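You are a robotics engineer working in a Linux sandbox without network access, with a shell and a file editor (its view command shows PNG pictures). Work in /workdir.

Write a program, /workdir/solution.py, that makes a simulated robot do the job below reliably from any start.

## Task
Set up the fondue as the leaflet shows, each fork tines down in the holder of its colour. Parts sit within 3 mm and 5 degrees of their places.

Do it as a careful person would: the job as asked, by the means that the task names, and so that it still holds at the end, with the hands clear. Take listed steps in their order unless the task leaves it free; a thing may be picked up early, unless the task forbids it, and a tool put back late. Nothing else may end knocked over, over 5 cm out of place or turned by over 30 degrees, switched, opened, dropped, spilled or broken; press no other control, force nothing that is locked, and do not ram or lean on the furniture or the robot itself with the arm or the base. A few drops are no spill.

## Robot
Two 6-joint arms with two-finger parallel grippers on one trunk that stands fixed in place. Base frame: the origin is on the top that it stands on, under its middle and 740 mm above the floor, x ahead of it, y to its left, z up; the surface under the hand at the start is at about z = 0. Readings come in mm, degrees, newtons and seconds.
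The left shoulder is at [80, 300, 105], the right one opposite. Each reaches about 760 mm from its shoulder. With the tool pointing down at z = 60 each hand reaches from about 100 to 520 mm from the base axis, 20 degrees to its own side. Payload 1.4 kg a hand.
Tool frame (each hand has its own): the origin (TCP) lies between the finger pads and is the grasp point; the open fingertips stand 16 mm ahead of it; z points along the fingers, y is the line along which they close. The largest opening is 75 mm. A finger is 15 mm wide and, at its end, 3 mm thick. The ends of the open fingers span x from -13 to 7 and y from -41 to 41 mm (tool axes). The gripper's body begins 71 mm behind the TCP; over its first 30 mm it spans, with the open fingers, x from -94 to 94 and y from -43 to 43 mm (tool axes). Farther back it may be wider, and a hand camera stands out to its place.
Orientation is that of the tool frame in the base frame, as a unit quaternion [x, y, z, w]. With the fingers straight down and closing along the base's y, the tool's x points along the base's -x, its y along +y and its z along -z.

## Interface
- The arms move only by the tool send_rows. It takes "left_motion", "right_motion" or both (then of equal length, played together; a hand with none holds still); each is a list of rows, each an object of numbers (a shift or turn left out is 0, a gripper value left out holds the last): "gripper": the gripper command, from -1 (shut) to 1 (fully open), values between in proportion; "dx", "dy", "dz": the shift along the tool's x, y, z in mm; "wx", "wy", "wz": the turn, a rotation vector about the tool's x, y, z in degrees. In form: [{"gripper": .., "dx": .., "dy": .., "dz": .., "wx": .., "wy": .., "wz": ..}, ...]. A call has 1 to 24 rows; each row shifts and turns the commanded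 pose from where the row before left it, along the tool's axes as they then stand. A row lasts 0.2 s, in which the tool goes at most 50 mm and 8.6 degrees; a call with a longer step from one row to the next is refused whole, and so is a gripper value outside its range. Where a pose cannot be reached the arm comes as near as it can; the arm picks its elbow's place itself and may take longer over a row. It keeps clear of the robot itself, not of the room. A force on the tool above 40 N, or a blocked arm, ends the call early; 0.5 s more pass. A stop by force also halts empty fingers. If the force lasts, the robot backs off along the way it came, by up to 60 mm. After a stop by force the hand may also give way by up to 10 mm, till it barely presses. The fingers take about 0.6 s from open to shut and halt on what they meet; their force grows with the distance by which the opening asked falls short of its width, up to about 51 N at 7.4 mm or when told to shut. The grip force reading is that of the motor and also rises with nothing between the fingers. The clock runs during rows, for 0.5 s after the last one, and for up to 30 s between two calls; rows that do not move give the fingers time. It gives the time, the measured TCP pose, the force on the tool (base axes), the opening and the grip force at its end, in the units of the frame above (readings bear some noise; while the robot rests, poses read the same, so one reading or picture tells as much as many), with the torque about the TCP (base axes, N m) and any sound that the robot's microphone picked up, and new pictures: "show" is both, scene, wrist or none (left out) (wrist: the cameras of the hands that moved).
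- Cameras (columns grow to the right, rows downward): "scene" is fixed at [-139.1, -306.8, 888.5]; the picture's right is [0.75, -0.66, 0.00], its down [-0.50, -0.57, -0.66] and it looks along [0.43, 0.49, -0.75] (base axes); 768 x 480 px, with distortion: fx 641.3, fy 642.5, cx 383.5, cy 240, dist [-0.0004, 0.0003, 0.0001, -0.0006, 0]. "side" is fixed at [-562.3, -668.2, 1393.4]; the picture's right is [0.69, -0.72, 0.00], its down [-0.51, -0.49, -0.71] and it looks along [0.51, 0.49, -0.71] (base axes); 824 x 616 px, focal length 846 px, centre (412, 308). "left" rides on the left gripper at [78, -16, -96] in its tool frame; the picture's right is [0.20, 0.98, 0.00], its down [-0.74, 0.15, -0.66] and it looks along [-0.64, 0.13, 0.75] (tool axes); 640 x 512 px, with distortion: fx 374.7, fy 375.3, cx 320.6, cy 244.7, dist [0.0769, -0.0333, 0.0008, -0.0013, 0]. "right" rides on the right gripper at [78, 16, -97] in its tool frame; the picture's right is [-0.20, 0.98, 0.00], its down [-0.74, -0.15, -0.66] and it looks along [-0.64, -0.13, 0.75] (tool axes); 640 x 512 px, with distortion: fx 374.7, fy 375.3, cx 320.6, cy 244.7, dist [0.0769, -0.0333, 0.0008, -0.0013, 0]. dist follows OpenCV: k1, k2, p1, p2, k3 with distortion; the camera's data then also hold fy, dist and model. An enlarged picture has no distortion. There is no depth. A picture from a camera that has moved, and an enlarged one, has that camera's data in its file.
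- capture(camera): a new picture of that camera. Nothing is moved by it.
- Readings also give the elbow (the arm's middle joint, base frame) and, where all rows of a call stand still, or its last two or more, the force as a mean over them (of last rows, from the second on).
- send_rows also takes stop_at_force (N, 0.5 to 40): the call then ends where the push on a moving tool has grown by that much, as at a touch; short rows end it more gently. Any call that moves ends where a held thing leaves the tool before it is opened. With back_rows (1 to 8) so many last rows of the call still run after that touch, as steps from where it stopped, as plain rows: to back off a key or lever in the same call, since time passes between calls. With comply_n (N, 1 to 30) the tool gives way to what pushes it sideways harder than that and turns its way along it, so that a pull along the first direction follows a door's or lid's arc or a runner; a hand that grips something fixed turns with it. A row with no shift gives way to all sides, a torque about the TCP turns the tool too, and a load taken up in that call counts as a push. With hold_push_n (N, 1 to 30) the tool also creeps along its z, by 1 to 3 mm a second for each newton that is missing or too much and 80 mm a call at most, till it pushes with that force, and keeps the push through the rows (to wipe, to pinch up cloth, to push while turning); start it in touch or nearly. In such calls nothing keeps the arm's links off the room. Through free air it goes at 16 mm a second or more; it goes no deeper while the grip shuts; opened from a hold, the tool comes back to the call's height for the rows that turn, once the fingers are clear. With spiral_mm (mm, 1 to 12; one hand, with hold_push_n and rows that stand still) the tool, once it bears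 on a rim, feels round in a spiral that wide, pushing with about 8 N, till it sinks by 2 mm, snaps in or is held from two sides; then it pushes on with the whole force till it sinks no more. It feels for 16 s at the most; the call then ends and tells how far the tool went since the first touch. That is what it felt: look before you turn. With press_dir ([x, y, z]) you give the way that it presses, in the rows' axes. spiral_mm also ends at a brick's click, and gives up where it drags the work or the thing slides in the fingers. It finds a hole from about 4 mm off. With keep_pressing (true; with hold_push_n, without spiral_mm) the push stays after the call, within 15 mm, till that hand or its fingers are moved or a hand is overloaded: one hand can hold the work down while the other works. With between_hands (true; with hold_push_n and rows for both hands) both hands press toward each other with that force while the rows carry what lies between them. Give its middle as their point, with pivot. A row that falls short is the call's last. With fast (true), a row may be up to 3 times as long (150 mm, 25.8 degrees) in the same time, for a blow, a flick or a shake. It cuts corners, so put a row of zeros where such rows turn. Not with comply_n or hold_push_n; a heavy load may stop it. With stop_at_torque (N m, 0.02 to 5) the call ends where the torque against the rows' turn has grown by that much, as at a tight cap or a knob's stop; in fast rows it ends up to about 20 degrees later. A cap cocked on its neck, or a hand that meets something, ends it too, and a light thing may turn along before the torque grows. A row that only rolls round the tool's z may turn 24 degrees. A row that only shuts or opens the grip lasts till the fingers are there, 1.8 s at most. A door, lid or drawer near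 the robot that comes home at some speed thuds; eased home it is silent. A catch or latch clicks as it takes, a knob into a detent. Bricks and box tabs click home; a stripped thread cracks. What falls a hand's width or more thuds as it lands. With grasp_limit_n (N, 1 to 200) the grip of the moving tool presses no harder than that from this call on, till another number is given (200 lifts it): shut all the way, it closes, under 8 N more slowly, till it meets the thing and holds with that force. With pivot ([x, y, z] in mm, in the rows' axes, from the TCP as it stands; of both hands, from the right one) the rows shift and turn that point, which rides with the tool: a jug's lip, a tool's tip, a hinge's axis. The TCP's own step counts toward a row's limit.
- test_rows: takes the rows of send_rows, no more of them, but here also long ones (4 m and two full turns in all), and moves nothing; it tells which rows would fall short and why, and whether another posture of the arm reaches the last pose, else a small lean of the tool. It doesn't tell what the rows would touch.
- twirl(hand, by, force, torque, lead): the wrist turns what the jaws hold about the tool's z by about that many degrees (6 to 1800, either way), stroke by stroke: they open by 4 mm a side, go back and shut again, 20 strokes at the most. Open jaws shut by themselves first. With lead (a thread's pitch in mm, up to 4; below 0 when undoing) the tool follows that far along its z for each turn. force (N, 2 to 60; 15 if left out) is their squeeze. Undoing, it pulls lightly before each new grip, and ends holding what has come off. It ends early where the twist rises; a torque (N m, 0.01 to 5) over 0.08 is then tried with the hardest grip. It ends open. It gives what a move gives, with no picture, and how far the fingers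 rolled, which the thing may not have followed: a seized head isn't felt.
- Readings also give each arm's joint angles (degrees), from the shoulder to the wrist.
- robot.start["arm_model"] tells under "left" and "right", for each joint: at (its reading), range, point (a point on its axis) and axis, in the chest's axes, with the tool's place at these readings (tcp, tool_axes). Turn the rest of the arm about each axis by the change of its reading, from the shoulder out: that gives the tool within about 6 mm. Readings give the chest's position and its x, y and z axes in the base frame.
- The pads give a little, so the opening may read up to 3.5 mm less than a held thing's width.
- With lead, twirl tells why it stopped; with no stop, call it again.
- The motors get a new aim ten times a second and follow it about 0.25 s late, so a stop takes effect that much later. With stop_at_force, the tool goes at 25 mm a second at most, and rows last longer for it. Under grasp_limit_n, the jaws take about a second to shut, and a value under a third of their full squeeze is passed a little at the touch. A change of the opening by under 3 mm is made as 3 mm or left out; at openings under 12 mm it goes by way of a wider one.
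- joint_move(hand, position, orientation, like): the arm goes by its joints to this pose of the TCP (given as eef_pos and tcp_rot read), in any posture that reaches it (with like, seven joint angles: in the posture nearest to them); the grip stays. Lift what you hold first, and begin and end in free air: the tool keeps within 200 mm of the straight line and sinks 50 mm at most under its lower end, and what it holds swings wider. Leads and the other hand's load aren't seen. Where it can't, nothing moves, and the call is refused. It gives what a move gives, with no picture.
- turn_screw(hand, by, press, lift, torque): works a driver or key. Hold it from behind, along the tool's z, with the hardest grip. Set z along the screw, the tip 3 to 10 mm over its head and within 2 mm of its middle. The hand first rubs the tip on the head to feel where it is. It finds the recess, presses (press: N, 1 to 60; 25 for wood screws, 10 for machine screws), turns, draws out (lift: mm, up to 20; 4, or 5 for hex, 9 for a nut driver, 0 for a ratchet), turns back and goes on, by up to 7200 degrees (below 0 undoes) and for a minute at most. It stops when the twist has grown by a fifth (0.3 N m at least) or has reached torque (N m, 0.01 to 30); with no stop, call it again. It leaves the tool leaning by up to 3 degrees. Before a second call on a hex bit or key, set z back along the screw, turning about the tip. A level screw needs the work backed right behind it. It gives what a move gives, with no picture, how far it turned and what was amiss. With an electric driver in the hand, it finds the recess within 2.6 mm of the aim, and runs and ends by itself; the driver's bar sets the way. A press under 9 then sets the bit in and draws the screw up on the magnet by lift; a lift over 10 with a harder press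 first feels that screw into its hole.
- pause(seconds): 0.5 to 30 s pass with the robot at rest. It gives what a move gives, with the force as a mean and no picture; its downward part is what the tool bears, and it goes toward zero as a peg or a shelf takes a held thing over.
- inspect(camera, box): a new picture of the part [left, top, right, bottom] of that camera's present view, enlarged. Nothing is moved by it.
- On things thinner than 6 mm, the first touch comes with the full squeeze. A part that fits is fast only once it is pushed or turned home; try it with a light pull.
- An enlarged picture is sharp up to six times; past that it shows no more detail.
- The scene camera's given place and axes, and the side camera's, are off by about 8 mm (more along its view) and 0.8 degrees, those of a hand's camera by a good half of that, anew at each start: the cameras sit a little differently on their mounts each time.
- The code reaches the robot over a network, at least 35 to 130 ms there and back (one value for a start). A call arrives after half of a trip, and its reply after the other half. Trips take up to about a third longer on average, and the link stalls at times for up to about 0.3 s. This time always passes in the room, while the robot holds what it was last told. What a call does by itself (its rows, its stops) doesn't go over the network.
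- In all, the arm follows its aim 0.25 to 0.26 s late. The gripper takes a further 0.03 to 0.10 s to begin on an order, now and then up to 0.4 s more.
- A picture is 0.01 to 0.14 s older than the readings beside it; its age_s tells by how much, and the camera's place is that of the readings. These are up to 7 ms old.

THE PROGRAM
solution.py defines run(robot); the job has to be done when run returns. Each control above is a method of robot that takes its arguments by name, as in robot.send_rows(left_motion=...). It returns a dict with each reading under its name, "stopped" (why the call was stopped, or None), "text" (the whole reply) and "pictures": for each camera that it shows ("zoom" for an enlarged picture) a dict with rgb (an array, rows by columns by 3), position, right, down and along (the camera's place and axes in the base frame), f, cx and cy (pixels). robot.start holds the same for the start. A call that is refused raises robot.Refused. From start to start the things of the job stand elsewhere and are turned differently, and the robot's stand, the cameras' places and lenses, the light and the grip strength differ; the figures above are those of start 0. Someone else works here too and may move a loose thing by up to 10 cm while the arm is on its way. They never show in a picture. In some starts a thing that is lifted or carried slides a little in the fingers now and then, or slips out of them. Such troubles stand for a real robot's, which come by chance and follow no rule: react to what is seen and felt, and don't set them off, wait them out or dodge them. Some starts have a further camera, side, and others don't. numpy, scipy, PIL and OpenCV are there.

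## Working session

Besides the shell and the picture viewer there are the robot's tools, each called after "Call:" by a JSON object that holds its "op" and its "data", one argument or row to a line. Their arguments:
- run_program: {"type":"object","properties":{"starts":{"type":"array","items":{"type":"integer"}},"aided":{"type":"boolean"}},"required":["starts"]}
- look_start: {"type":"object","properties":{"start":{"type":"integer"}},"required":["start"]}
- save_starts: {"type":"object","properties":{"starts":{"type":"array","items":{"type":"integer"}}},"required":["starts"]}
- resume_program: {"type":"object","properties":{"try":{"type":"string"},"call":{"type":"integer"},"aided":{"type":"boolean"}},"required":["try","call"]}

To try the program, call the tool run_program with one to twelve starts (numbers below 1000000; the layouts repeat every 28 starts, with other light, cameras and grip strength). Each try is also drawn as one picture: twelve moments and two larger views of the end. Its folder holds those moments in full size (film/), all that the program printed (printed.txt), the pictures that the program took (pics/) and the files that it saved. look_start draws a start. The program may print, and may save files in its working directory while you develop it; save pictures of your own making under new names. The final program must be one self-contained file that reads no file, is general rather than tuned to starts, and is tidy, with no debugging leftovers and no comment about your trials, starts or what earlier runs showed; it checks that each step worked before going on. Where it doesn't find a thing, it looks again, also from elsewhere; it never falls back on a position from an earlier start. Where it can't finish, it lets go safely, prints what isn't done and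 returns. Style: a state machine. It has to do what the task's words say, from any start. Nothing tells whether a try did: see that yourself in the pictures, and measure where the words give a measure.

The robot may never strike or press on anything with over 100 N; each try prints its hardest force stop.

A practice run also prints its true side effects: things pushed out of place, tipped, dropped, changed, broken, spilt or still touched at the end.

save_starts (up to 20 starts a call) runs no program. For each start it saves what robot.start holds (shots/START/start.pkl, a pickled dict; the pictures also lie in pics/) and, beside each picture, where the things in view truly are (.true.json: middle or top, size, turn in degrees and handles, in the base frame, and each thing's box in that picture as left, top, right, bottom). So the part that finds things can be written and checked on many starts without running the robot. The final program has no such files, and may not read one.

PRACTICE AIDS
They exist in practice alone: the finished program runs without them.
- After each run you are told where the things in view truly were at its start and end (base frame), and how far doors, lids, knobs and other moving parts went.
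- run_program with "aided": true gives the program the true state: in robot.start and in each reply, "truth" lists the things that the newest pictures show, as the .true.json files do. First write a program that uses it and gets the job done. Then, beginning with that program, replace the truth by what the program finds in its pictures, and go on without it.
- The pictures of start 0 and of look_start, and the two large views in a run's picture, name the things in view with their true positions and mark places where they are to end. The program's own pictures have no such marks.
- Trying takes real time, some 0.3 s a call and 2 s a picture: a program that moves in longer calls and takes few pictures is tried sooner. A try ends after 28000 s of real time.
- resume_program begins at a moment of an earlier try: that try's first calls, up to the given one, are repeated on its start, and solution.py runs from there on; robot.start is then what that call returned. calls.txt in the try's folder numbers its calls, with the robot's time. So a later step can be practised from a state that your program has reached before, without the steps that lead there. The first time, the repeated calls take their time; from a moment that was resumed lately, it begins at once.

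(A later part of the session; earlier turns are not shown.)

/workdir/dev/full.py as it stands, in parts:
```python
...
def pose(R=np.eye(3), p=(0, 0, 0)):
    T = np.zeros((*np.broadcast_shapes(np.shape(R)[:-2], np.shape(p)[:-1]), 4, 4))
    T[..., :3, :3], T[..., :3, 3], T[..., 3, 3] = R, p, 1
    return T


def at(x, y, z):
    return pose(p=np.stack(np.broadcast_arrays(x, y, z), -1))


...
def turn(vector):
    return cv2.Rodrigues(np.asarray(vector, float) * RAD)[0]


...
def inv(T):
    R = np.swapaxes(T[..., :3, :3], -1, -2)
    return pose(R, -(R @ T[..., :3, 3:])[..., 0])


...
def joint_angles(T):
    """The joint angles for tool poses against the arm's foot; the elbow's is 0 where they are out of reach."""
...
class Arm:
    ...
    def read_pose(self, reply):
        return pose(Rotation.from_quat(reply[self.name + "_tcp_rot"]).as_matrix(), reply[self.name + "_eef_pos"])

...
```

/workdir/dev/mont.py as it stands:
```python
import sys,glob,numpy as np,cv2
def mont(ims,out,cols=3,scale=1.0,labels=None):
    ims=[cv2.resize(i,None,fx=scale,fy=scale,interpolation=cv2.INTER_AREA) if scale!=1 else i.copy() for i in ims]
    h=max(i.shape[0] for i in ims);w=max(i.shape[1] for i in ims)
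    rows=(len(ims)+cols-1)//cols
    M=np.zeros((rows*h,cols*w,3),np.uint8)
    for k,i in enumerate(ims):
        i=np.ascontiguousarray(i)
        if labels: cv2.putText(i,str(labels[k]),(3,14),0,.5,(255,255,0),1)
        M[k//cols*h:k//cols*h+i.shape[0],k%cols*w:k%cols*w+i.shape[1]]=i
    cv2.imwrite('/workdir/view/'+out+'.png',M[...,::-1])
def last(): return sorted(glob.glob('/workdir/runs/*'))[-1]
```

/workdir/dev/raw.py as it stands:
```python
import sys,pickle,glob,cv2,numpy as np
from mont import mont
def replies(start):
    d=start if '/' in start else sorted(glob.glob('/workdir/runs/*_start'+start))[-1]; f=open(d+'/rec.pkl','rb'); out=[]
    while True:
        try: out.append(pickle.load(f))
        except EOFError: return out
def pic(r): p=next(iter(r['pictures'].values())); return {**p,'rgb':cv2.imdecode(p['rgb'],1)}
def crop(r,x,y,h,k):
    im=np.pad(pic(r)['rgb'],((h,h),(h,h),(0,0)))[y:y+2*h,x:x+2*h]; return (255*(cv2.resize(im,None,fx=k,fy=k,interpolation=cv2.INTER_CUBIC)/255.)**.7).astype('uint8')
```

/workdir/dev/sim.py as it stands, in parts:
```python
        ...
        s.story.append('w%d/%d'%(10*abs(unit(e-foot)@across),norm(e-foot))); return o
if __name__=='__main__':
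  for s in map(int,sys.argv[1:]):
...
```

View /workdir/view/a.png

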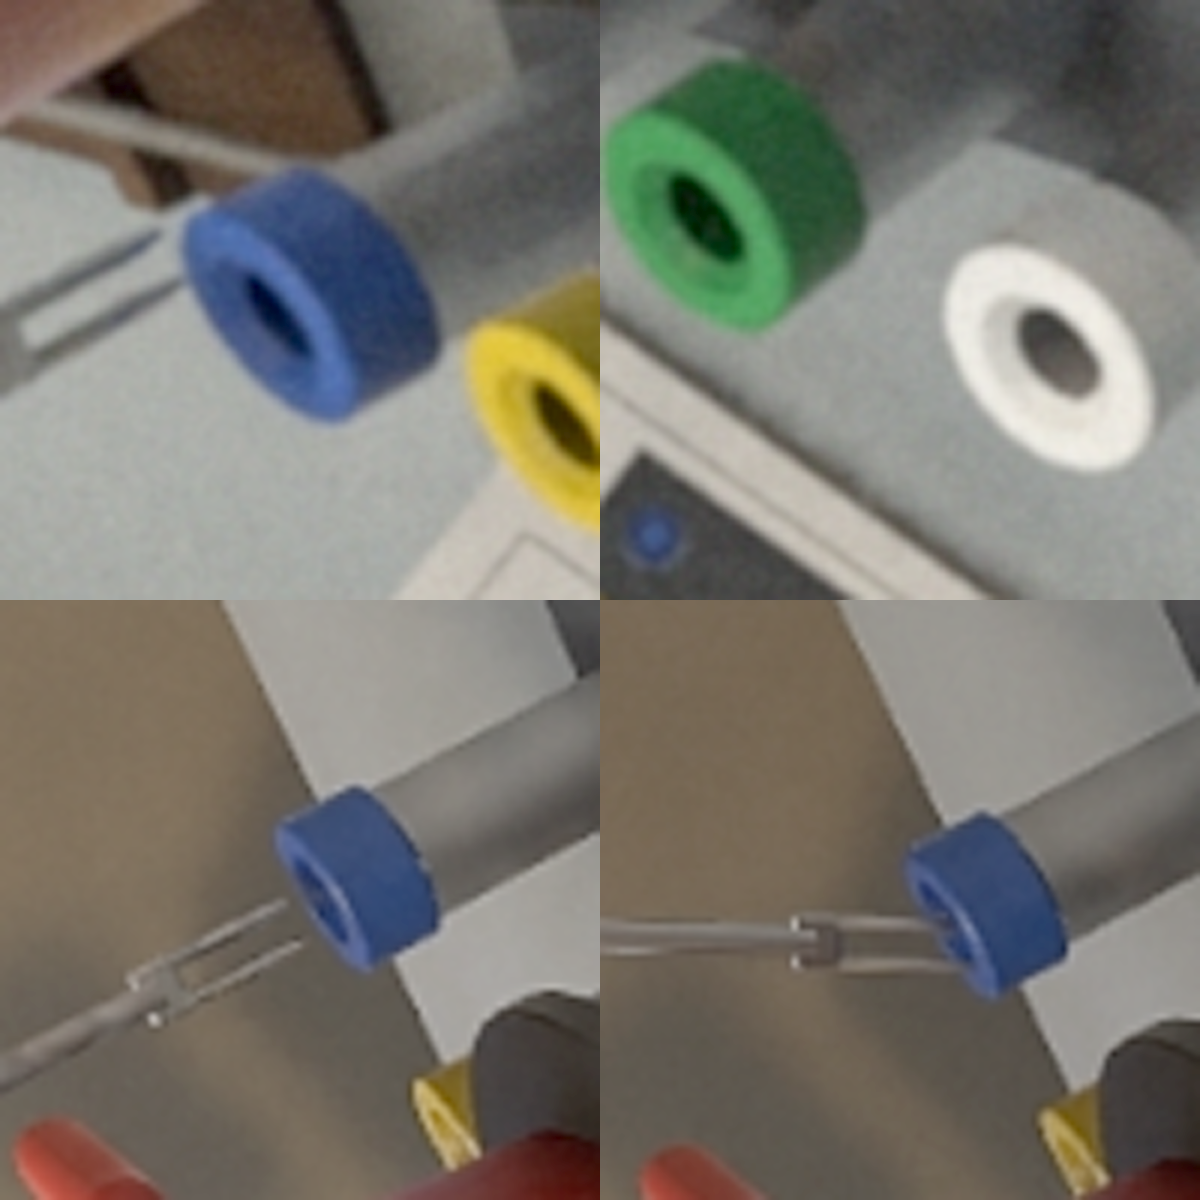

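```bash
cd /workdir/dev; cat > j1.py <<'E'
from raw import *
from full import *
np.set_printoptions(precision=2,suppress=True,linewidth=220,sign=' ',floatmode='fixed')
def series(R,name):
    side=1 if name=='left' else -1; foot=at(60,300*side,104.8)
    rp=lambda r:pose(Rotation.from_quat(r[name+'_tcp_rot']).as_matrix(),r[name+'_eef_pos'])
    C=rp(R[0]); out=[]
    for n,r in enumerate(R):
        rows=r.get('call',{}).get(name+'_motion') or []
        for w in rows: d=np.array([w[k] for k in('dx','dy','dz','wx','wy','wz')]); C=C@pose(turn(d[3:]),d[:3])
        if r.get('stopped'): C=rp(r)
        out.append((n,r['time_s'],len(rows),joint_angles(inv(foot)@C),joint_angles(inv(foot)@rp(r)),C,rp(r)))
    return out
if __name__=='__main__':
    R=replies(sys.argv[1]); S=series(R,sys.argv[2]); a,b=int(sys.argv[3]),int(sys.argv[4])
    for p,s in zip(S[a-1:b],S[a:b+1]): print(s[0],'%.1f'%(s[1]-p[1]),s[2],'dc',s[3]-p[3],'dq',s[4]-p[4],'lag',s[3]-s[4],'dp',(s[6]-p[6])[:3,3].round(1))
E
python j1.py 53 right 179 209 | sed 's/ 0\./  ./g; s/-0\./ -./g; s/  */ /g'; python j1.py 46 left 509 529 | sed 's/ 0\./  ./g; s/-0\./ -./g; s/  */ /g'
```

```text
179 1.0 0 dc [ .00 .00 .00 .00 .00 .00] dq [ -.01 .06 -.11 .13 -.06 .02] lag [ .01 -.48 -.08 -3.79 -1.43 .79] dp [ -.10 .00 -.20]
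180 1.7 3 dc [ -.46 -.99 5.33 -4.87 -1.30 -.29] dq [ -.29 -.36 4.77 -2.65 -1.11 -.33] lag [ -.16 -1.11 .48 -6.01 -1.62 .83] dp [ -3.70 -4.80 -23.30]
181 1.0 2 dc [ -.48 -.22 -.18 -.64 -.35 -.31] dq [ -.58 -.14 .16 -.96 -.42 -.31] lag [ -.06 -1.19 .15 -5.69 -1.55 .83] dp [ 5.30 -.80 2.70]
182 .8 1 dc [ .19 -.24 .12 -.26 -.05 -.07] dq [ .07 -.65 .89 -.97 -.24 -.25] lag [ .06 -.78 -.62 -4.99 -1.36 1.01] dp [-1.10 .60 2.40]
183 .9 1 dc [ .33 .07 -.18 .14 .07 .05] dq [ .36 -.03 .09 -.25 -.00 -.04] lag [ .03 -.69 -.90 -4.60 -1.29 1.11] dp [-2.50 2.50 .30]
184 1.0 2 dc [ .00 .00 .00 .00 .00 .00] dq [ .01 -.01 -.00 .02 .01 .01] lag [ .02 -.67 -.90 -4.62 -1.30 1.10] dp [ -.10 .00 .10]
185 1.3 0 dc [ .00 .00 .00 .00 .00 .00] dq [ .00 .00 -.02 .02 .00 .00] lag [ .02 -.67 -.87 -4.64 -1.30 1.10] dp [ .00 .00 .10]
186 1.4 1 dc [ .21 .11 -.48 .47 -.16 .00] dq [ .13 .13 -.99 .15 -.09 .02] lag [ .10 -.69 -.37 -4.32 -1.37 1.08] dp [ .40 3.10 5.40]
187 .8 1 dc [ -.04 -.01 .63 .08 -.06 -.03] dq [ .05 -.01 .25 -.08 .03 -.08] lag [ .02 -.69 .01 -4.15 -1.46 1.13] dp [ -.60 -.20 -1.50]
188 .8 1 dc [ -.08 -.06 .51 .07 -.05 -.01] dq [ .03 -.00 .92 .18 .10 .07] lag [ -.09 -.75 -.40 -4.26 -1.61 1.05] dp [-2.10 -2.80 -7.00]
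189 1.0 1 dc [ -.09 .17 -.66 .46 -.02 .00] dq [ -.10 .12 -.93 .16 -.06 .06] lag [ -.08 -.70 -.14 -3.97 -1.57 .99] dp [ 2.10 1.60 5.00]
190 1.0 2 dc [ .00 .00 .00 .00 .00 .00] dq [ -.06 .02 -.15 .01 -.12 -.12] lag [ -.02 -.72 .02 -3.98 -1.44 1.11] dp [ .50 .20 .90]
191 1.3 0 dc [ .00 .00 .00 .00 .00 .00] dq [ .02 -.11 .23 -.26 .05 -.05] lag [ -.04 -.61 -.22 -3.72 -1.50 1.16] dp [ .00 .00 .10]
192 1.4 1 dc [ -.29 -.09 .47 -.22 -.12 .01] dq [ -.20 -.02 .35 .22 -.16 -.02] lag [ -.13 -.67 -.10 -4.16 -1.46 1.19] dp [ .10 -2.40 -2.90]
193 1.0 2 dc [ .00 .00 .00 .00 .00 .00] dq [ -.01 -.02 .08 -.06 -.01 -.00] lag [ -.12 -.65 -.18 -4.10 -1.45 1.19] dp [ .00 -.10 -.20]
194 1.3 0 dc [ .00 .00 .00 .00 .00 .00] dq [ -.01 -.02 .05 -.03 -.01 -.00] lag [ -.12 -.63 -.23 -4.07 -1.45 1.20] dp [ .00 -.10 -.10]
195 1.3 1 dc [ -.20 -.02 -.05 .08 -.16 -.05] dq [ -.18 -.01 .20 -.00 -.09 -.09] lag [ -.13 -.63 -.49 -3.98 -1.52 1.24] dp [ .90 -1.50 -1.30]
196 .8 1 dc [ .04 .11 -.43 .23 .04 .13] dq [ .10 .03 -.17 .04 -.03 .06] lag [ -.18 -.55 -.75 -3.79 -1.44 1.31] dp [ -.60 1.00 .80]
197 .8 1 dc [ .21 .12 -.35 .20 .07 .13] dq [ .25 .07 -.54 .13 -.00 -.08] lag [ -.22 -.50 -.56 -3.71 -1.38 1.53] dp [-1.10 2.50 2.80]
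198 .8 1 dc [ .16 .06 .25 -.01 .04 .10] dq [ .06 -.01 .11 .17 .05 .09] lag [ -.13 -.43 -.42 -3.90 -1.38 1.53] dp [-1.00 -.40 -1.20]
199 1.1 2 dc [ .00 .00 .00 .00 .00 .00] dq [ -.09 .05 -.06 .11 -.17 -.13] lag [ -.04 -.49 -.37 -4.00 -1.21 1.66] dp [ .30 -.40 -.40]
200 1.3 0 dc [ .00 .00 .00 .00 .00 .00] dq [ .01 -.02 .05 -.03 .01 .01] lag [ -.05 -.47 -.41 -3.97 -1.22 1.66] dp [ -.10 .00 -.10]
201 1.6 2 dc [ -.15 .06 1.21 -1.21 -.12 .11] dq [ -.18 -.21 1.70 -1.20 -.31 .17] lag [ -.02 -.20 -.91 -3.98 -1.02 1.59] dp [ -.40 -1.80 -6.80]
202 1.1 2 dc [ -.26 .14 -.56 .01 .18 .11] dq [ -.23 .10 -.55 .14 -.08 -.01] lag [ -.04 -.16 -.92 -4.10 -.76 1.70] dp [ 2.50 -.10 2.60]
203 .8 1 dc [ .08 .22 -.10 -.04 .26 .08] dq [ .03 .02 .03 -.04 .18 -.01] lag [ .00 .04 -1.05 -4.11 -.68 1.79] dp [ .20 -.10 -.30]
204 1.0 2 dc [ .16 .18 1.49 -1.69 .39 .10] dq [ .35 .25 .64 -.34 .43 .09] lag [ -.19 -.03 -.20 -5.46 -.73 1.80] dp [-2.30 .70 -6.00]
205 1.1 2 dc [ .30 .19 .43 -.83 .05 .08] dq [ .23 .32 .17 -1.03 .18 .04] lag [ -.11 -.16 .07 -5.26 -.86 1.84] dp [ .40 3.50 -1.40]
206 .8 1 dc [ -.10 -.21 .51 -.28 -.10 .02] dq [ -.00 -.01 .44 -.88 .06 .15] lag [ -.21 -.36 .15 -4.65 -1.02 1.71] dp [ .90 1.10 -.60]
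207 1.0 2 dc [ .00 .00 .00 .00 .00 .00] dq [ -.02 -.00 .06 -.08 .03 .08] lag [ -.19 -.35 .09 -4.58 -1.05 1.63] dp [ .20 -.10 -.20]
208 1.3 0 dc [ .00 .00 .00 .00 .00 .00] dq [ .00 .00 .00 .00 .00 .00] lag [ -.19 -.35 .09 -4.58 -1.05 1.63] dp [ .00 .00 .00]
209 2.7 8 dc [ .05 .72 1.11 3.90 1.17 -1.12] dq [ -.07 -.23 1.05 -.67 .14 -.08] lag [ -.08 .60 .14 -.00 -.02 .59] dp [ .00 -1.90 -3.50]
509 1.0 0 dc [ .00 .00 .00 .00 .00 .00] dq [ .00 .00 .00 .00 .00 .00] lag [ .03 .69 -.66 .69 .26 -.28] dp [ .00 .00 .00]
510 1.7 4 dc [ .06 -.94 5.35 -4.37 .17 -.03] dq [ .03 -.51 5.08 -3.15 .05 -.02] lag [ .06 .27 -.39 -.53 .38 -.29] dp [ -1.30 .00 -20.10]
511 .8 1 dc [ -.06 .18 -.51 .02 -.16 -.16] dq [ -.11 .13 -.43 -.15 -.08 -.19] lag [ .10 .32 -.46 -.36 .31 -.26] dp [ 2.10 -.50 1.70]
512 .8 1 dc [ -.22 .05 -.13 -.01 -.18 -.07] dq [ -.10 .04 -.43 -.07 .06 -.10] lag [ -.02 .33 -.16 -.30 .07 -.23] dp [ 1.60 -.80 2.10]
513 .8 1 dc [ -.21 -.15 .42 -.10 -.13 -.01] dq [ -.11 .01 .30 .06 -.04 -.12] lag [ -.11 .17 -.04 -.46 -.02 -.13] dp [-1.00 -.70 -1.70]
514 1.0 2 dc [ .00 .00 .00 .00 .00 .00] dq [ .00 -.01 .06 -.05 .00 .00] lag [ -.11 .19 -.11 -.41 -.02 -.13] dp [ .00 .00 -.20]
515 1.2 0 dc [ .00 .00 .00 .00 .00 .00] dq [ -.02 -.00 -.00 .00 -.01 -.02] lag [ -.10 .19 -.11 -.41 -.01 -.11] dp [ .00 -.10 .00]
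516 1.1 1 dc [ .04 .19 -.01 .08 -.09 .09] dq [ -.08 .12 -.01 .02 -.14 -.05] lag [ .02 .26 -.10 -.34 .04 .04] dp [ .20 -.10 -.60]
517 .8 1 dc [ .08 .04 -.02 .05 -.12 .13] dq [ .00 -.01 .03 -.02 .00 .00] lag [ .10 .30 -.15 -.27 -.08 .17] dp [ .00 .00 -.10]
518 .8 1 dc [ .08 .02 -.03 .05 -.06 .13] dq [ .20 .00 -.00 -.01 .06 .07] lag [ -.02 .32 -.17 -.21 -.19 .22] dp [ .00 1.10 .00]
519 .8 1 dc [ .38 .02 -.02 .06 -.04 .14] dq [ .30 -.00 -.04 -.08 -.06 -.03] lag [ .05 .34 -.16 -.07 -.17 .39] dp [ .30 2.00 .30]
520 1.0 2 dc [ .00 .00 .00 .00 .00 .00] dq [ -.00 .02 -.03 .00 -.00 -.00] lag [ .05 .32 -.13 -.08 -.17 .39] dp [ .10 .00 .00]
521 1.2 0 dc [ .00 .00 .00 .00 .00 .00] dq [ .06 .08 -.10 .12 .02 .05] lag [ -.01 .24 -.03 -.20 -.20 .34] dp [ -.10 .30 -.10]
522 1.3 1 dc [ -.00 .66 -.91 .96 .09 .09] dq [ -.04 .41 -.44 .14 .01 .07] lag [ .03 .49 -.51 .63 -.11 .37] dp [ 1.40 -.20 -.20]
523 .8 1 dc [ -.17 -.03 -.08 .43 -.00 .03] dq [ -.14 -.04 -.06 .21 .11 .07] lag [ -.00 .49 -.52 .85 -.22 .33] dp [ -.70 -1.10 .30]
524 .7 1 dc [ -.31 .01 -.08 .30 .02 -.01] dq [ -.30 .07 -.12 .43 -.08 -.17] lag [ -.02 .43 -.48 .73 -.12 .49] dp [-1.20 -1.70 -.20]
525 1.0 2 dc [ .00 .00 .00 .00 .00 .00] dq [ .00 -.07 .08 -.01 .00 .00] lag [ -.02 .50 -.56 .74 -.12 .49] dp [ -.30 .00 .00]
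526 1.2 0 dc [ .00 .00 .00 .00 .00 .00] dq [ .00 .00 .00 .00 .00 .00] lag [ -.02 .50 -.56 .74 -.12 .49] dp [ .00 .00 .00]
527 1.6 3 dc [ -.02 -.85 3.31 -2.58 .00 -.07] dq [ -.02 -1.12 2.53 -1.28 .02 .09] lag [ -.02 .77 .23 -.57 -.14 .33] dp [-3.80 -.20 -5.50]
528 1.0 2 dc [ .07 .35 .27 -.77 .04 .08] dq [ .12 .10 .04 -.04 -.11 -.10] lag [ -.07 1.02 .46 -1.30 .02 .51] dp [ .20 1.00 -.70]
529 1.0 2 dc [ .24 .41 .18 -.68 .03 .06] dq [ .18 .31 .14 -1.75 .18 .31] lag [ -.01 1.13 .50 -.23 -.13 .26] dp [ 7.30 1.00 -.70]
```

```bash
cd /workdir; wc -l dev/src/*
```

```text
  226 dev/src/a_geom.py
  116 dev/src/b_shapes.py
   85 dev/src/c_belief.py
  160 dev/src/d_see.py
   82 dev/src/e_find.py
  221 dev/src/f_arm.py
   86 dev/src/g_things.py
  181 dev/src/h_room.py
  139 dev/src/i_watch.py
  150 dev/src/j_plan.py
  294 dev/src/k_job.py
 1740 total
```

```bash
cd /workdir/dev/src; cat a_geom.py b_shapes.py c_belief.py
```

```text
import collections
import functools
import itertools

import cv2
import numpy as np
from scipy import ndimage
from scipy.sparse.csgraph import dijkstra
from scipy.spatial import ConvexHull, KDTree
from scipy.spatial.transform import Rotation

RAD = np.pi / 180
UP = np.array([0.0, 0.0, 1.0])


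# ---------------------------------------------------------------- poses (4x4 matrices or stacks of them; mm, degrees)

def pose(R=np.eye(3), p=(0, 0, 0)):
    T = np.zeros((*np.broadcast_shapes(np.shape(R)[:-2], np.shape(p)[:-1]), 4, 4))
    T[..., :3, :3], T[..., :3, 3], T[..., 3, 3] = R, p, 1
    return T


def at(x, y, z):
    return pose(p=np.stack(np.broadcast_arrays(x, y, z), -1))


def up(height):
    return at(0, 0, height)


def about(axis, angle):
    angle, i, j = np.asarray(angle) * RAD, (axis + 1) % 3, (axis + 2) % 3
    T = np.zeros((*angle.shape, 4, 4))
    T[..., axis, axis] = T[..., 3, 3] = 1
    T[..., i, i] = T[..., j, j] = np.cos(angle)
    T[..., j, i], T[..., i, j] = np.sin(angle), -np.sin(angle)
    return T


def rx(angle):
    return about(0, angle)


def ry(angle):
    return about(1, angle)


def rz(angle):
    return about(2, angle)


def turn(vector):
    return cv2.Rodrigues(np.asarray(vector, float) * RAD)[0]


def turn_of(R):
    return Rotation.from_matrix(R).as_rotvec() / RAD


def inv(T):
    R = np.swapaxes(T[..., :3, :3], -1, -2)
    return pose(R, -(R @ T[..., :3, 3:])[..., 0])


def tidy(T):
    u, _, v = np.linalg.svd(T[:3, :3])
    return pose(u @ v, T[:3, 3])


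def carry(T, points):
    return np.asarray(points) @ np.swapaxes(T[..., :3, :3], -1, -2) + (T[..., None, :3, 3] if T.ndim > 2 else T[:3, 3])


def change(A, B):
    """Shift and turn (about A's origin, in the outer axes) that take pose A to pose B."""
    return np.r_[B[:3, 3] - A[:3, 3], turn_of(B[:3, :3] @ A[:3, :3].T)]


def changed(T, step):
    return pose(turn(step[3:]) @ T[:3, :3], T[:3, 3] + step[:3])


def apart(A, B, reach):
    """How far points within reach of the origin may move from pose A to pose B."""
    step = change(A, B)
    return norm(step[:3]) + reach * norm(step[3:]) * RAD


def lever(arm):
    """Takes a small shift and turn about one point to the same about a point that lies arm further."""
    M = np.eye(6)
    M[:3, 3:] = np.cross(np.eye(3), arm).T * RAD
    return M


def both(R):
    """Turns the axes of a shift and turn."""
    return np.kron(np.eye(2), R[:3, :3])


def norm(v):
    return np.linalg.norm(v, axis=-1)


def unit(v):
    return v / np.maximum(norm(v), 1e-9)[..., None]


def angle_between(a, b):
    return np.arccos(np.clip((unit(a) * unit(b)).sum(-1), -1, 1)) / RAD


def bearing(v):
    return np.arctan2(v[..., 1], v[..., 0]) / RAD


def wrap(angle, period=360):
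    return (angle + period / 2) % period - period / 2


def polar(radius, angle, z=0.0):
    return np.stack(np.broadcast_arrays(radius * np.cos(angle * RAD), radius * np.sin(angle * RAD), z), -1)


def grid(*axes):
    """All combinations of the axes' values, as one array for each axis."""
    return [values.ravel() for values in np.meshgrid(*axes, indexing="ij")]


# ---------------------------------------------------------------- shapes

def box(low, high, T=np.eye(4)):
    return carry(T, list(itertools.product(*zip(low, high))))


class Shape:
    """A thing's solids (upright tubes and convex hulls), the edges that a camera sees on it, and its colours."""

    def __init__(self, tubes=(), hulls=(), rings=(), walls=(), lines=(), marks=()):
        self.tubes = np.array(tubes, float).reshape(-1, 6)      # x, y, inner r, outer r, low z, high z
        self.hulls = [np.array(h, float) for h in hulls]
        self.planes = [np.unique(ConvexHull(h).equations.round(5), axis=0) for h in self.hulls]
        self.rings = list(rings)                                # x, y, r, z
        self.walls = list(walls)                                # x, y, low r, low z, high r, high z
        self.lines = [np.array(ends, float) for ends in lines]
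        self.marks = [(colour, np.array(points, float).reshape(-1, 3)) for colour, points in marks]
        bounds = self.hulls + [box((x - r, y - r, a), (x + r, y + r, b)) for x, y, _, r, a, b in self.tubes]
        self.low, self.high = np.vstack(bounds).min(0), np.vstack(bounds).max(0)
        self.middle, self.radius = (self.low + self.high) / 2, norm(self.high - self.low) / 2

    def edges(self, eye, spacing):
        """Points and tangents on the edges as seen from eye, in the shape's own frame."""
        points, tangents, lines = [], [], list(self.lines)
        for x, y, r, z in self.rings:
            angles = np.linspace(0, 360, max(8, int(2 * np.pi * r / spacing)), endpoint=False)
            points.append(polar(r, angles, z) + (x, y, 0))
            tangents.append(polar(1, angles + 90))
        for x, y, r0, z0, r1, z1 in self.walls:
            away, level_r = eye[:2] - (x, y), r0 + (r1 - r0) * (eye[2] - z0) / (z1 - z0)
            if norm(away) > 1.1 * abs(level_r):
                for sign in (1, -1):
                    angle = bearing(away) + sign * np.arccos(level_r / norm(away)) / RAD
                    lines.append((polar(r0, angle, z0) + (x, y, 0), polar(r1, angle, z1) + (x, y, 0)))
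        for a, b in lines:
            count = max(2, int(norm(b - a) / spacing))
            points.append(a + np.outer((np.arange(count) + 0.5) / count, b - a))
            tangents.append(np.tile(unit(b - a), (count, 1)))
        return np.vstack(points), np.vstack(tangents)

    def skin(self, spacing, growth=0.0):
        """Points all over the solids, so far apart at the origin and by growth more for each mm from it."""
        dense = list(self.hulls)
        for x, y, inner, outer, low, high in self.tubes:
            r, z, angle = grid([outer, inner], np.r_[low, high, low:high:spacing / 2], np.arange(0, 360, 4.0))
            dense.append(polar(r, angle, z) + (x, y, 0))
        a, b = grid(np.linspace(0, 1, 17), np.linspace(0, 1, 17))
        shares = np.c_[a, b, 1 - a - b][a + b <= 1]
        shares = shares[np.argsort(shares.min(1), kind="stable")]
        dense += [(shares @ h[ConvexHull(h).simplices]).swapaxes(0, 1).reshape(-1, 3) for h in self.hulls]
        dense, kept = np.vstack(dense), []
        while len(dense):
            kept.append(dense[0])
            dense = dense[norm(dense - dense[0]) > spacing + growth * norm(dense[0])]
        return np.array(kept)

    def surface(self):
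        return self.skin(min(9, self.radius / 7) if self.radius < 100 else 16)

    def hides(self, points, eye, grow):
        """Which points the solids, grown by so much, hide from eye."""
        ray = eye - points
        ray[np.abs(ray) < 1e-6] = 1e-6
        hidden = np.zeros(len(points), bool)
        if len(self.tubes):
            x, y, inner, outer, low, high = self.tubes.T[:, :, None]
            px, py = points[:, 0] - x, points[:, 1] - y
            a = ray[:, 0] ** 2 + ray[:, 1] ** 2
            b, c = px * ray[:, 0] + py * ray[:, 1], px ** 2 + py ** 2
            root = np.sqrt(np.maximum(b * b - a * (c - (outer + grow) ** 2), 0))
            ends = (low - grow - points[:, 2]) / ray[:, 2], (high + grow - points[:, 2]) / ray[:, 2]
            t0 = np.maximum(np.maximum((-b - root) / a, np.minimum(*ends)), 0)
            t1 = np.minimum(np.minimum((-b + root) / a, np.maximum(*ends)), 1)
            widest = np.maximum(a * t0 * t0 + 2 * b * t0, a * t1 * t1 + 2 * b * t1) + c
            hidden |= ((t1 > t0) & (widest > np.maximum(inner - grow, 0) ** 2)).any(0)
        for planes in self.planes:
            slope = ray @ planes[:, :3].T
            t = (grow - points @ planes[:, :3].T - planes[:, 3]) / np.where(slope == 0, 1e-9, slope)
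            hidden |= np.where(slope < 0, t, 0).max(1).clip(0) < np.where(slope >= 0, t, 1).min(1).clip(None, 1)
        return hidden

    def distance(self, points, within=45):
        """Distance of each point from the solids (below zero inside), up to within."""
        result = np.full(points.shape[:-1], float(within))
        near = ((points > self.low - within) & (points < self.high + within)).all(-1)
        points, nearest = points[near], result[near]
        for x, y, inner, outer, low, high in self.tubes:
            r = np.hypot(points[:, 0] - x, points[:, 1] - y)
            across = np.maximum(r - outer, inner - r) if inner else r - outer
            along = np.maximum(points[:, 2] - high, low - points[:, 2])
            nearest = np.minimum(nearest, np.hypot(across.clip(0), along.clip(0)) + np.maximum(across, along).clip(None, 0))
        for planes in self.planes:
            nearest = np.minimum(nearest, (planes[:, :3] @ points.T + planes[:, 3:]).max(0))
        result[near] = nearest
        return result
# ---------------------------------------------------------------- the parts of the set (z = 0 is what each stands on)

def chain(points):
    return list(zip(points, points[1:]))


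def outline(x, y, z, T=np.eye(4)):
    return chain(carry(T, [(-x, -y, z), (x, -y, z), (x, y, z), (-x, y, z), (-x, -y, z)]))


def wall(x, y, r, low, high):
    return x, y, r, low, r, high


def circle(r, z, count=12, start=0.0):
    return polar(r, start + np.arange(count) * 360 / count, z)


COLOURS = ("blue", "yellow", "green", "white")
SLATE_TOP, SOCKET_TOP, HOLDER_FLOOR, HOLDER_TOP = 14.0, 25.4, 14.5, 67.7
SEAT = -25.0
LEG_ANGLES = (90, 210, 330)
LEGS = circle(56, 0, 3, LEG_ANGLES[0])[:, :2]
SOCKETS = LEGS + (SEAT, 0)
HOLDERS = [(82.0, y) for y in (-57.0, -19.0, 19.0, 57.0)]

SLATE = Shape(
    tubes=[(SEAT, 0, 29.5, 32.5, SLATE_TOP, 18.8), *[(x, y, 0, 8.4, SLATE_TOP, SOCKET_TOP) for x, y in SOCKETS],
           *[(x, y, 0, r, z, HOLDER_TOP) for x, y in HOLDERS for r, z in ((8.9, SLATE_TOP), (10.3, 56.7))]],
    hulls=[box((-104.5, -79.5, 0.7), (104.5, 79.5, 12.8))],
    rings=[(SEAT, 0, 30, 19.2), (SEAT, 0, 29, SLATE_TOP), (SEAT, 0, 32.8, SLATE_TOP),
           *[(x, y, 8.7, z) for x, y in SOCKETS for z in (SLATE_TOP, SOCKET_TOP)],
           *[(x, y, 10.4, z) for x, y in HOLDERS for z in (56.4, HOLDER_TOP)]],
    walls=[*[wall(x, y, 8.7, SLATE_TOP, SOCKET_TOP) for x, y in SOCKETS],
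           *[wall(x, y, *sizes) for x, y in HOLDERS for sizes in ((8.9, SLATE_TOP, 56), (10.4, 57, HOLDER_TOP))]],
    lines=outline(104.85, 79.85, 12.8) + outline(104.85, 79.85, 0.5),
    marks=[("dark", np.column_stack(grid([-95, -45, -5, 45], [-70, -15, 15, 70], [SLATE_TOP]))),
           ("brass", np.vstack([circle(6.5, SOCKET_TOP, 4) + (x, y, 0) for x, y in SOCKETS])),
           ("painted", np.vstack([circle(8, HOLDER_TOP, 4) + (x, y, 0) for x, y in HOLDERS]))])

BURNER = Shape(
    tubes=[(0, 0, 0, 27.7, 1, 22), (0, 0, 0, 24.5, 22, 31), (0, 0, 0, 23.5, 31, 32)],
    rings=[(0, 0, 27.7, 0.9), (0, 0, 28, 21.9), (0, 0, 24.5, 24), (0, 0, 24.5, 31), (0, 0, 23.5, 32), (0, 0, 11.9, 32.1)],
    walls=[wall(0, 0, 28, 2, 22)],
    marks=[("dark", circle(7, 32.1, 6)), ("plain", circle(18, 32.1))])

FLAME_RING = Shape(
    tubes=[(0, 0, 13.6, 27.7, 8, 11), (0, 0, 25, 27.8, 0.3, 9)],
    rings=[(0, 0, 28, 0), (0, 0, 27.9, 11), (0, 0, 13.5, 11), *[(x, y, 2.5, 11.1) for x, y, _ in circle(21, 0, 8)]],
    walls=[wall(0, 0, 27.9, 0, 9)],
    marks=[("brass", circle(21, 11.1, 8, 22.5)), ("not brass", np.vstack([circle(6, 11.1, 4), circle(38, 11.1)]))])

STAND = Shape(
    tubes=[(0, 0, 36, 61.7, 60, 64), *[(x, y, 0, 3.6, 0.9, 60) for x, y in LEGS]],
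    hulls=[box((50.5, -5.5, 64), (59, 5.5, 70.3), rz(a)) for a in LEG_ANGLES],
    rings=[*[(0, 0, r, z) for r in (36, 61.7) for z in (59.9, 64)], *[(x, y, 3.4, 0.8) for x, y in LEGS]],
    walls=[wall(x, y, 3.7, 1, 60) for x, y in LEGS],
    marks=[("dark", circle(46, 64.1))])

POT = Shape(
    tubes=[*[(0, 0, 44.6 + 0.107 * (z + 7), 46.7 + 0.107 * z, max(z, 1), z + 7) for z in range(0, 56, 7)], (0, 0, 0, 45, 1, 4)],
    hulls=[box((-14.4, 51, 42.8), (14.4, 69.2, 47.2), rz(a)) for a in (0, 180)],
    rings=[(0, 0, 53.1, 56), (0, 0, 50.3, 56), (0, 0, 47.2, 2.5)],
    walls=[(0, 0, 47.3, 2, 53, 56)],
    lines=[carry(rz(a) @ up(z), ends) for a in (0, 180) for z in (42.7, 47.3)
           for ends in ([(-12, 69.3, 0), (12, 69.3, 0)], *[[(x, 54, 0), (x, 67, 0)] for x in (-14.5, 14.5)])],
    marks=[("cream", circle(32, 56.1)), ("red", circle(51.7, 56.1)), ("red", np.column_stack(grid([-8, 8], [-62, 62], [48])))])

GUARD = Shape(
    tubes=[(0, 0, 31.8, 34, 14, 24), (0, 0, 45, 56, 6.9, 8.9), (0, 0, 40, 47, 9, 11.5), (0, 0, 34, 40, 11.5, 14), (0, 0, 47, 49, 0.5, 7)],
    rings=[(0, 0, 56, 6.8), (0, 0, 56, 8.9), (0, 0, 34, 16), (0, 0, 33.9, 24), (0, 0, 31.9, 24), (0, 0, 31.8, 14)],
    walls=[wall(0, 0, 34, 16, 24)],
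    marks=[("plain", circle(46, 12.5))])

LID = Shape(
    tubes=[(0, 0, 0, 35.8, 5.6, 8.7), (0, 0, 0, 18, 8, 11.5), (0, 0, 0, 4.8, 11, 20), (0, 0, 0, 10.6, 19.8, 28.2), (0, 0, 0, 30, 0.5, 6)],
    rings=[(0, 0, 35.7, 5.5), (0, 0, 35.9, 8.7), (0, 0, 10.7, 19.8), (0, 0, 10.5, 28.4)],
    walls=[wall(0, 0, 10.7, 19.8, 28), wall(0, 0, 4.8, 13, 19.8)],
    marks=[("red", circle(27, 10)), ("dark", circle(5, 28.5, 4))])


def fork_shape(colour):
    """A fork stands on its tines."""
    return Shape(
        tubes=[(0, 0, 0, 5.8, 98, 155), (0, 0, 0, 1.6, 2, 98)],
        rings=[(0, 0, 5.9, 98.4), (0, 0, 5, 156.3)],
        walls=[wall(0, 0, 6, 99, 154), wall(0, 0, 1.7, 23, 94), (0, 0, 3, 94, 5.7, 98)],
        marks=[(colour, np.column_stack(grid([0], [0], np.linspace(103, 151, 6)))),
               ("not " + colour, np.column_stack(grid([-15, 15], [0], [80, 110, 125, 140, 170])))])


# ---------------------------------------------------------------- the robot

@functools.cache
def fingers(gap):
    hulls, lines = [], []
    for side in (1, -1):
        def spots(*points):
            return np.array([(x, side * (gap / 2 + y), z) for x, y, z in points])
        hulls += [spots(*[(x, y, 16) for x in (7, -5) for y in (0, 2.5)], (7, 0, -11), (7, 7.3, -11), (-29, 0, -11), (-29, 4, -11)),
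                  spots((7, 0, -11), (7, 7.3, -11), (-29, 0, -11), (-29, 4, -11), (-50, 1, -35), (-50, 9, -35),
                        *[(x, y, z) for x in (7, -72) for y, z in ((2, -48), (23.5, -50), (2, -66), (23.5, -66))])]
        lines += [spots((7, 2.58, 15), (7, 6.8, -8.6)), spots((7, 8.1, -13.2), (6.8, 23.6, -50)), spots((6.5, 0.5, 16), (6.5, 2, 16))]
        if gap > 60:
            lines += [spots((-5.8, -0.4, 14), (-41.4, 1.6, -25)), spots((5, 0, 16), (-3, 0, 16))]
    return Shape(hulls=hulls, lines=lines)


def camera_housing(side):
    return Shape(hulls=[box((55, -16 * side - 24, -135), (104, -16 * side + 24, -80)), box((0, -30, -150), (60, 30, -105))])


PALM = Shape(hulls=[box((-94, -43, -100), (7, 43, -66)), box((-94, -55, -66), (-70, 55, -48))])
LINKS = [Shape([(0, 0, 0, 50, -105, 45)]), Shape([(0, 0, 0, 45, -35, 300)]), Shape([(-50, 0, 0, 48, -35, 70), (-60, 0, 0, 38, 70, 280)]),
         Shape([(0, 0, 0, 48, -35, 105)]), Shape([(0, 0, 0, 40, -30, 70)])]
MAST = Shape([(0, 0, 0, 50, 0, 80), (0, 0, 0, 30, 80, 900)])
# ---------------------------------------------------------------- what is believed: a tree of frames and a Kalman filter

class Frame:
    """A pose within a parent frame, with the shape that stands there, if any."""

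    def __init__(self, T=np.eye(4), parent=None, shape=None, grow=-0.25):
        self.T, self.parent, self.shape, self.grow = np.array(T), parent, shape, grow
        self.slots = np.zeros(0, int)

    @property
    def world(self):
        return self.T if self.parent is None else self.parent.world @ self.T

    def lineage(self):
        return [self] + (self.parent.lineage() if self.parent else [])

    def slopes(self):
        """How each of the frame's unknowns shifts and turns it, in its parent's axes."""
        return np.eye(6)

    def correct(self, step):
        self.T = changed(self.T, step)


class Belief:
    """The joint covariance of the errors of all frames that are not known exactly."""

    MODEL_ERROR = np.array([0.15, 0.15, 0.15, 0.12, 0.12, 0.12])

    def __init__(self):
        self.frames, self.cov = [], np.zeros((0, 0))

    def add(self, frame, sigmas):
        frame.slots = len(self.cov) + np.arange(len(sigmas))
        self.frames.append(frame)
        self.cov = np.pad(self.cov, (0, len(sigmas)))
        self.loosen(frame.slots, sigmas)
        return frame

    def loosen(self, slots, doubt, keep=1.0):
        """Keeps this share of the errors in these slots and adds new ones (sigmas or a covariance)."""
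        self.cov[slots] *= np.reshape(keep, (-1, 1))
        self.cov[:, slots] *= keep
        self.cov[np.ix_(slots, slots)] += doubt if np.ndim(doubt) == 2 else np.diag(np.square(doubt))

    def link(self, thing, base):
        """How the unknowns shift and turn a thing against a base frame, in the room's axes."""
        H, origin = np.zeros((6, len(self.cov))), thing.world[:3, 3]
        for sign, end in ((1, thing), (-1, base)):
            for frame in end.lineage() if end else []:
                if len(frame.slots):
                    axes = both(frame.parent.world) if frame.parent else np.eye(6)
                    H[:, frame.slots] += sign * lever(origin - frame.world[:3, 3]) @ axes @ frame.slopes()
        return H

    def doubt(self, thing, base=None):
        H = self.link(thing, base)
        return H @ self.cov @ H.T

    def hand_over(self, thing, parent):
        """Makes a thing ride on another frame."""
        back = inv(parent.world) if parent else np.eye(4)
        H = both(back) @ self.link(thing, parent)
        self.cov[thing.slots] = H @ self.cov
        self.cov[:, thing.slots] = self.cov @ H.T
        thing.T, thing.parent = back @ thing.world, parent

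    def measure(self, H, information, pull):
        gain = self.cov @ H.T @ np.linalg.inv(np.eye(6) + information @ H @ self.cov @ H.T)
        self.cov = self.cov - gain @ information @ H @ self.cov
        self.cov = (self.cov + self.cov.T) / 2
        step = gain @ pull
        for frame in self.frames:
            frame.correct(step[frame.slots])

    def learn(self, fit):
        size = np.repeat([norm(fit.step[:3]), norm(fit.step[3:])], 3)
        damping = np.linalg.inv(np.eye(6) + fit.information @ np.diag(self.MODEL_ERROR ** 2 + (0.03 * size) ** 2))
        self.measure(self.link(fit.thing, fit.view), damping @ fit.information, damping @ (fit.information + fit.firmness) @ fit.step)

    def level(self, thing, base, height):
        """Takes it as given that a thing stands upright at this height."""
        information = np.diag([0, 0, 10, 25, 25, 0])
        T = thing.world
        self.measure(self.link(thing, base), information, information @ np.r_[0, 0, height - T[2, 3], np.cross(T[:3, 2], UP) / RAD])
```

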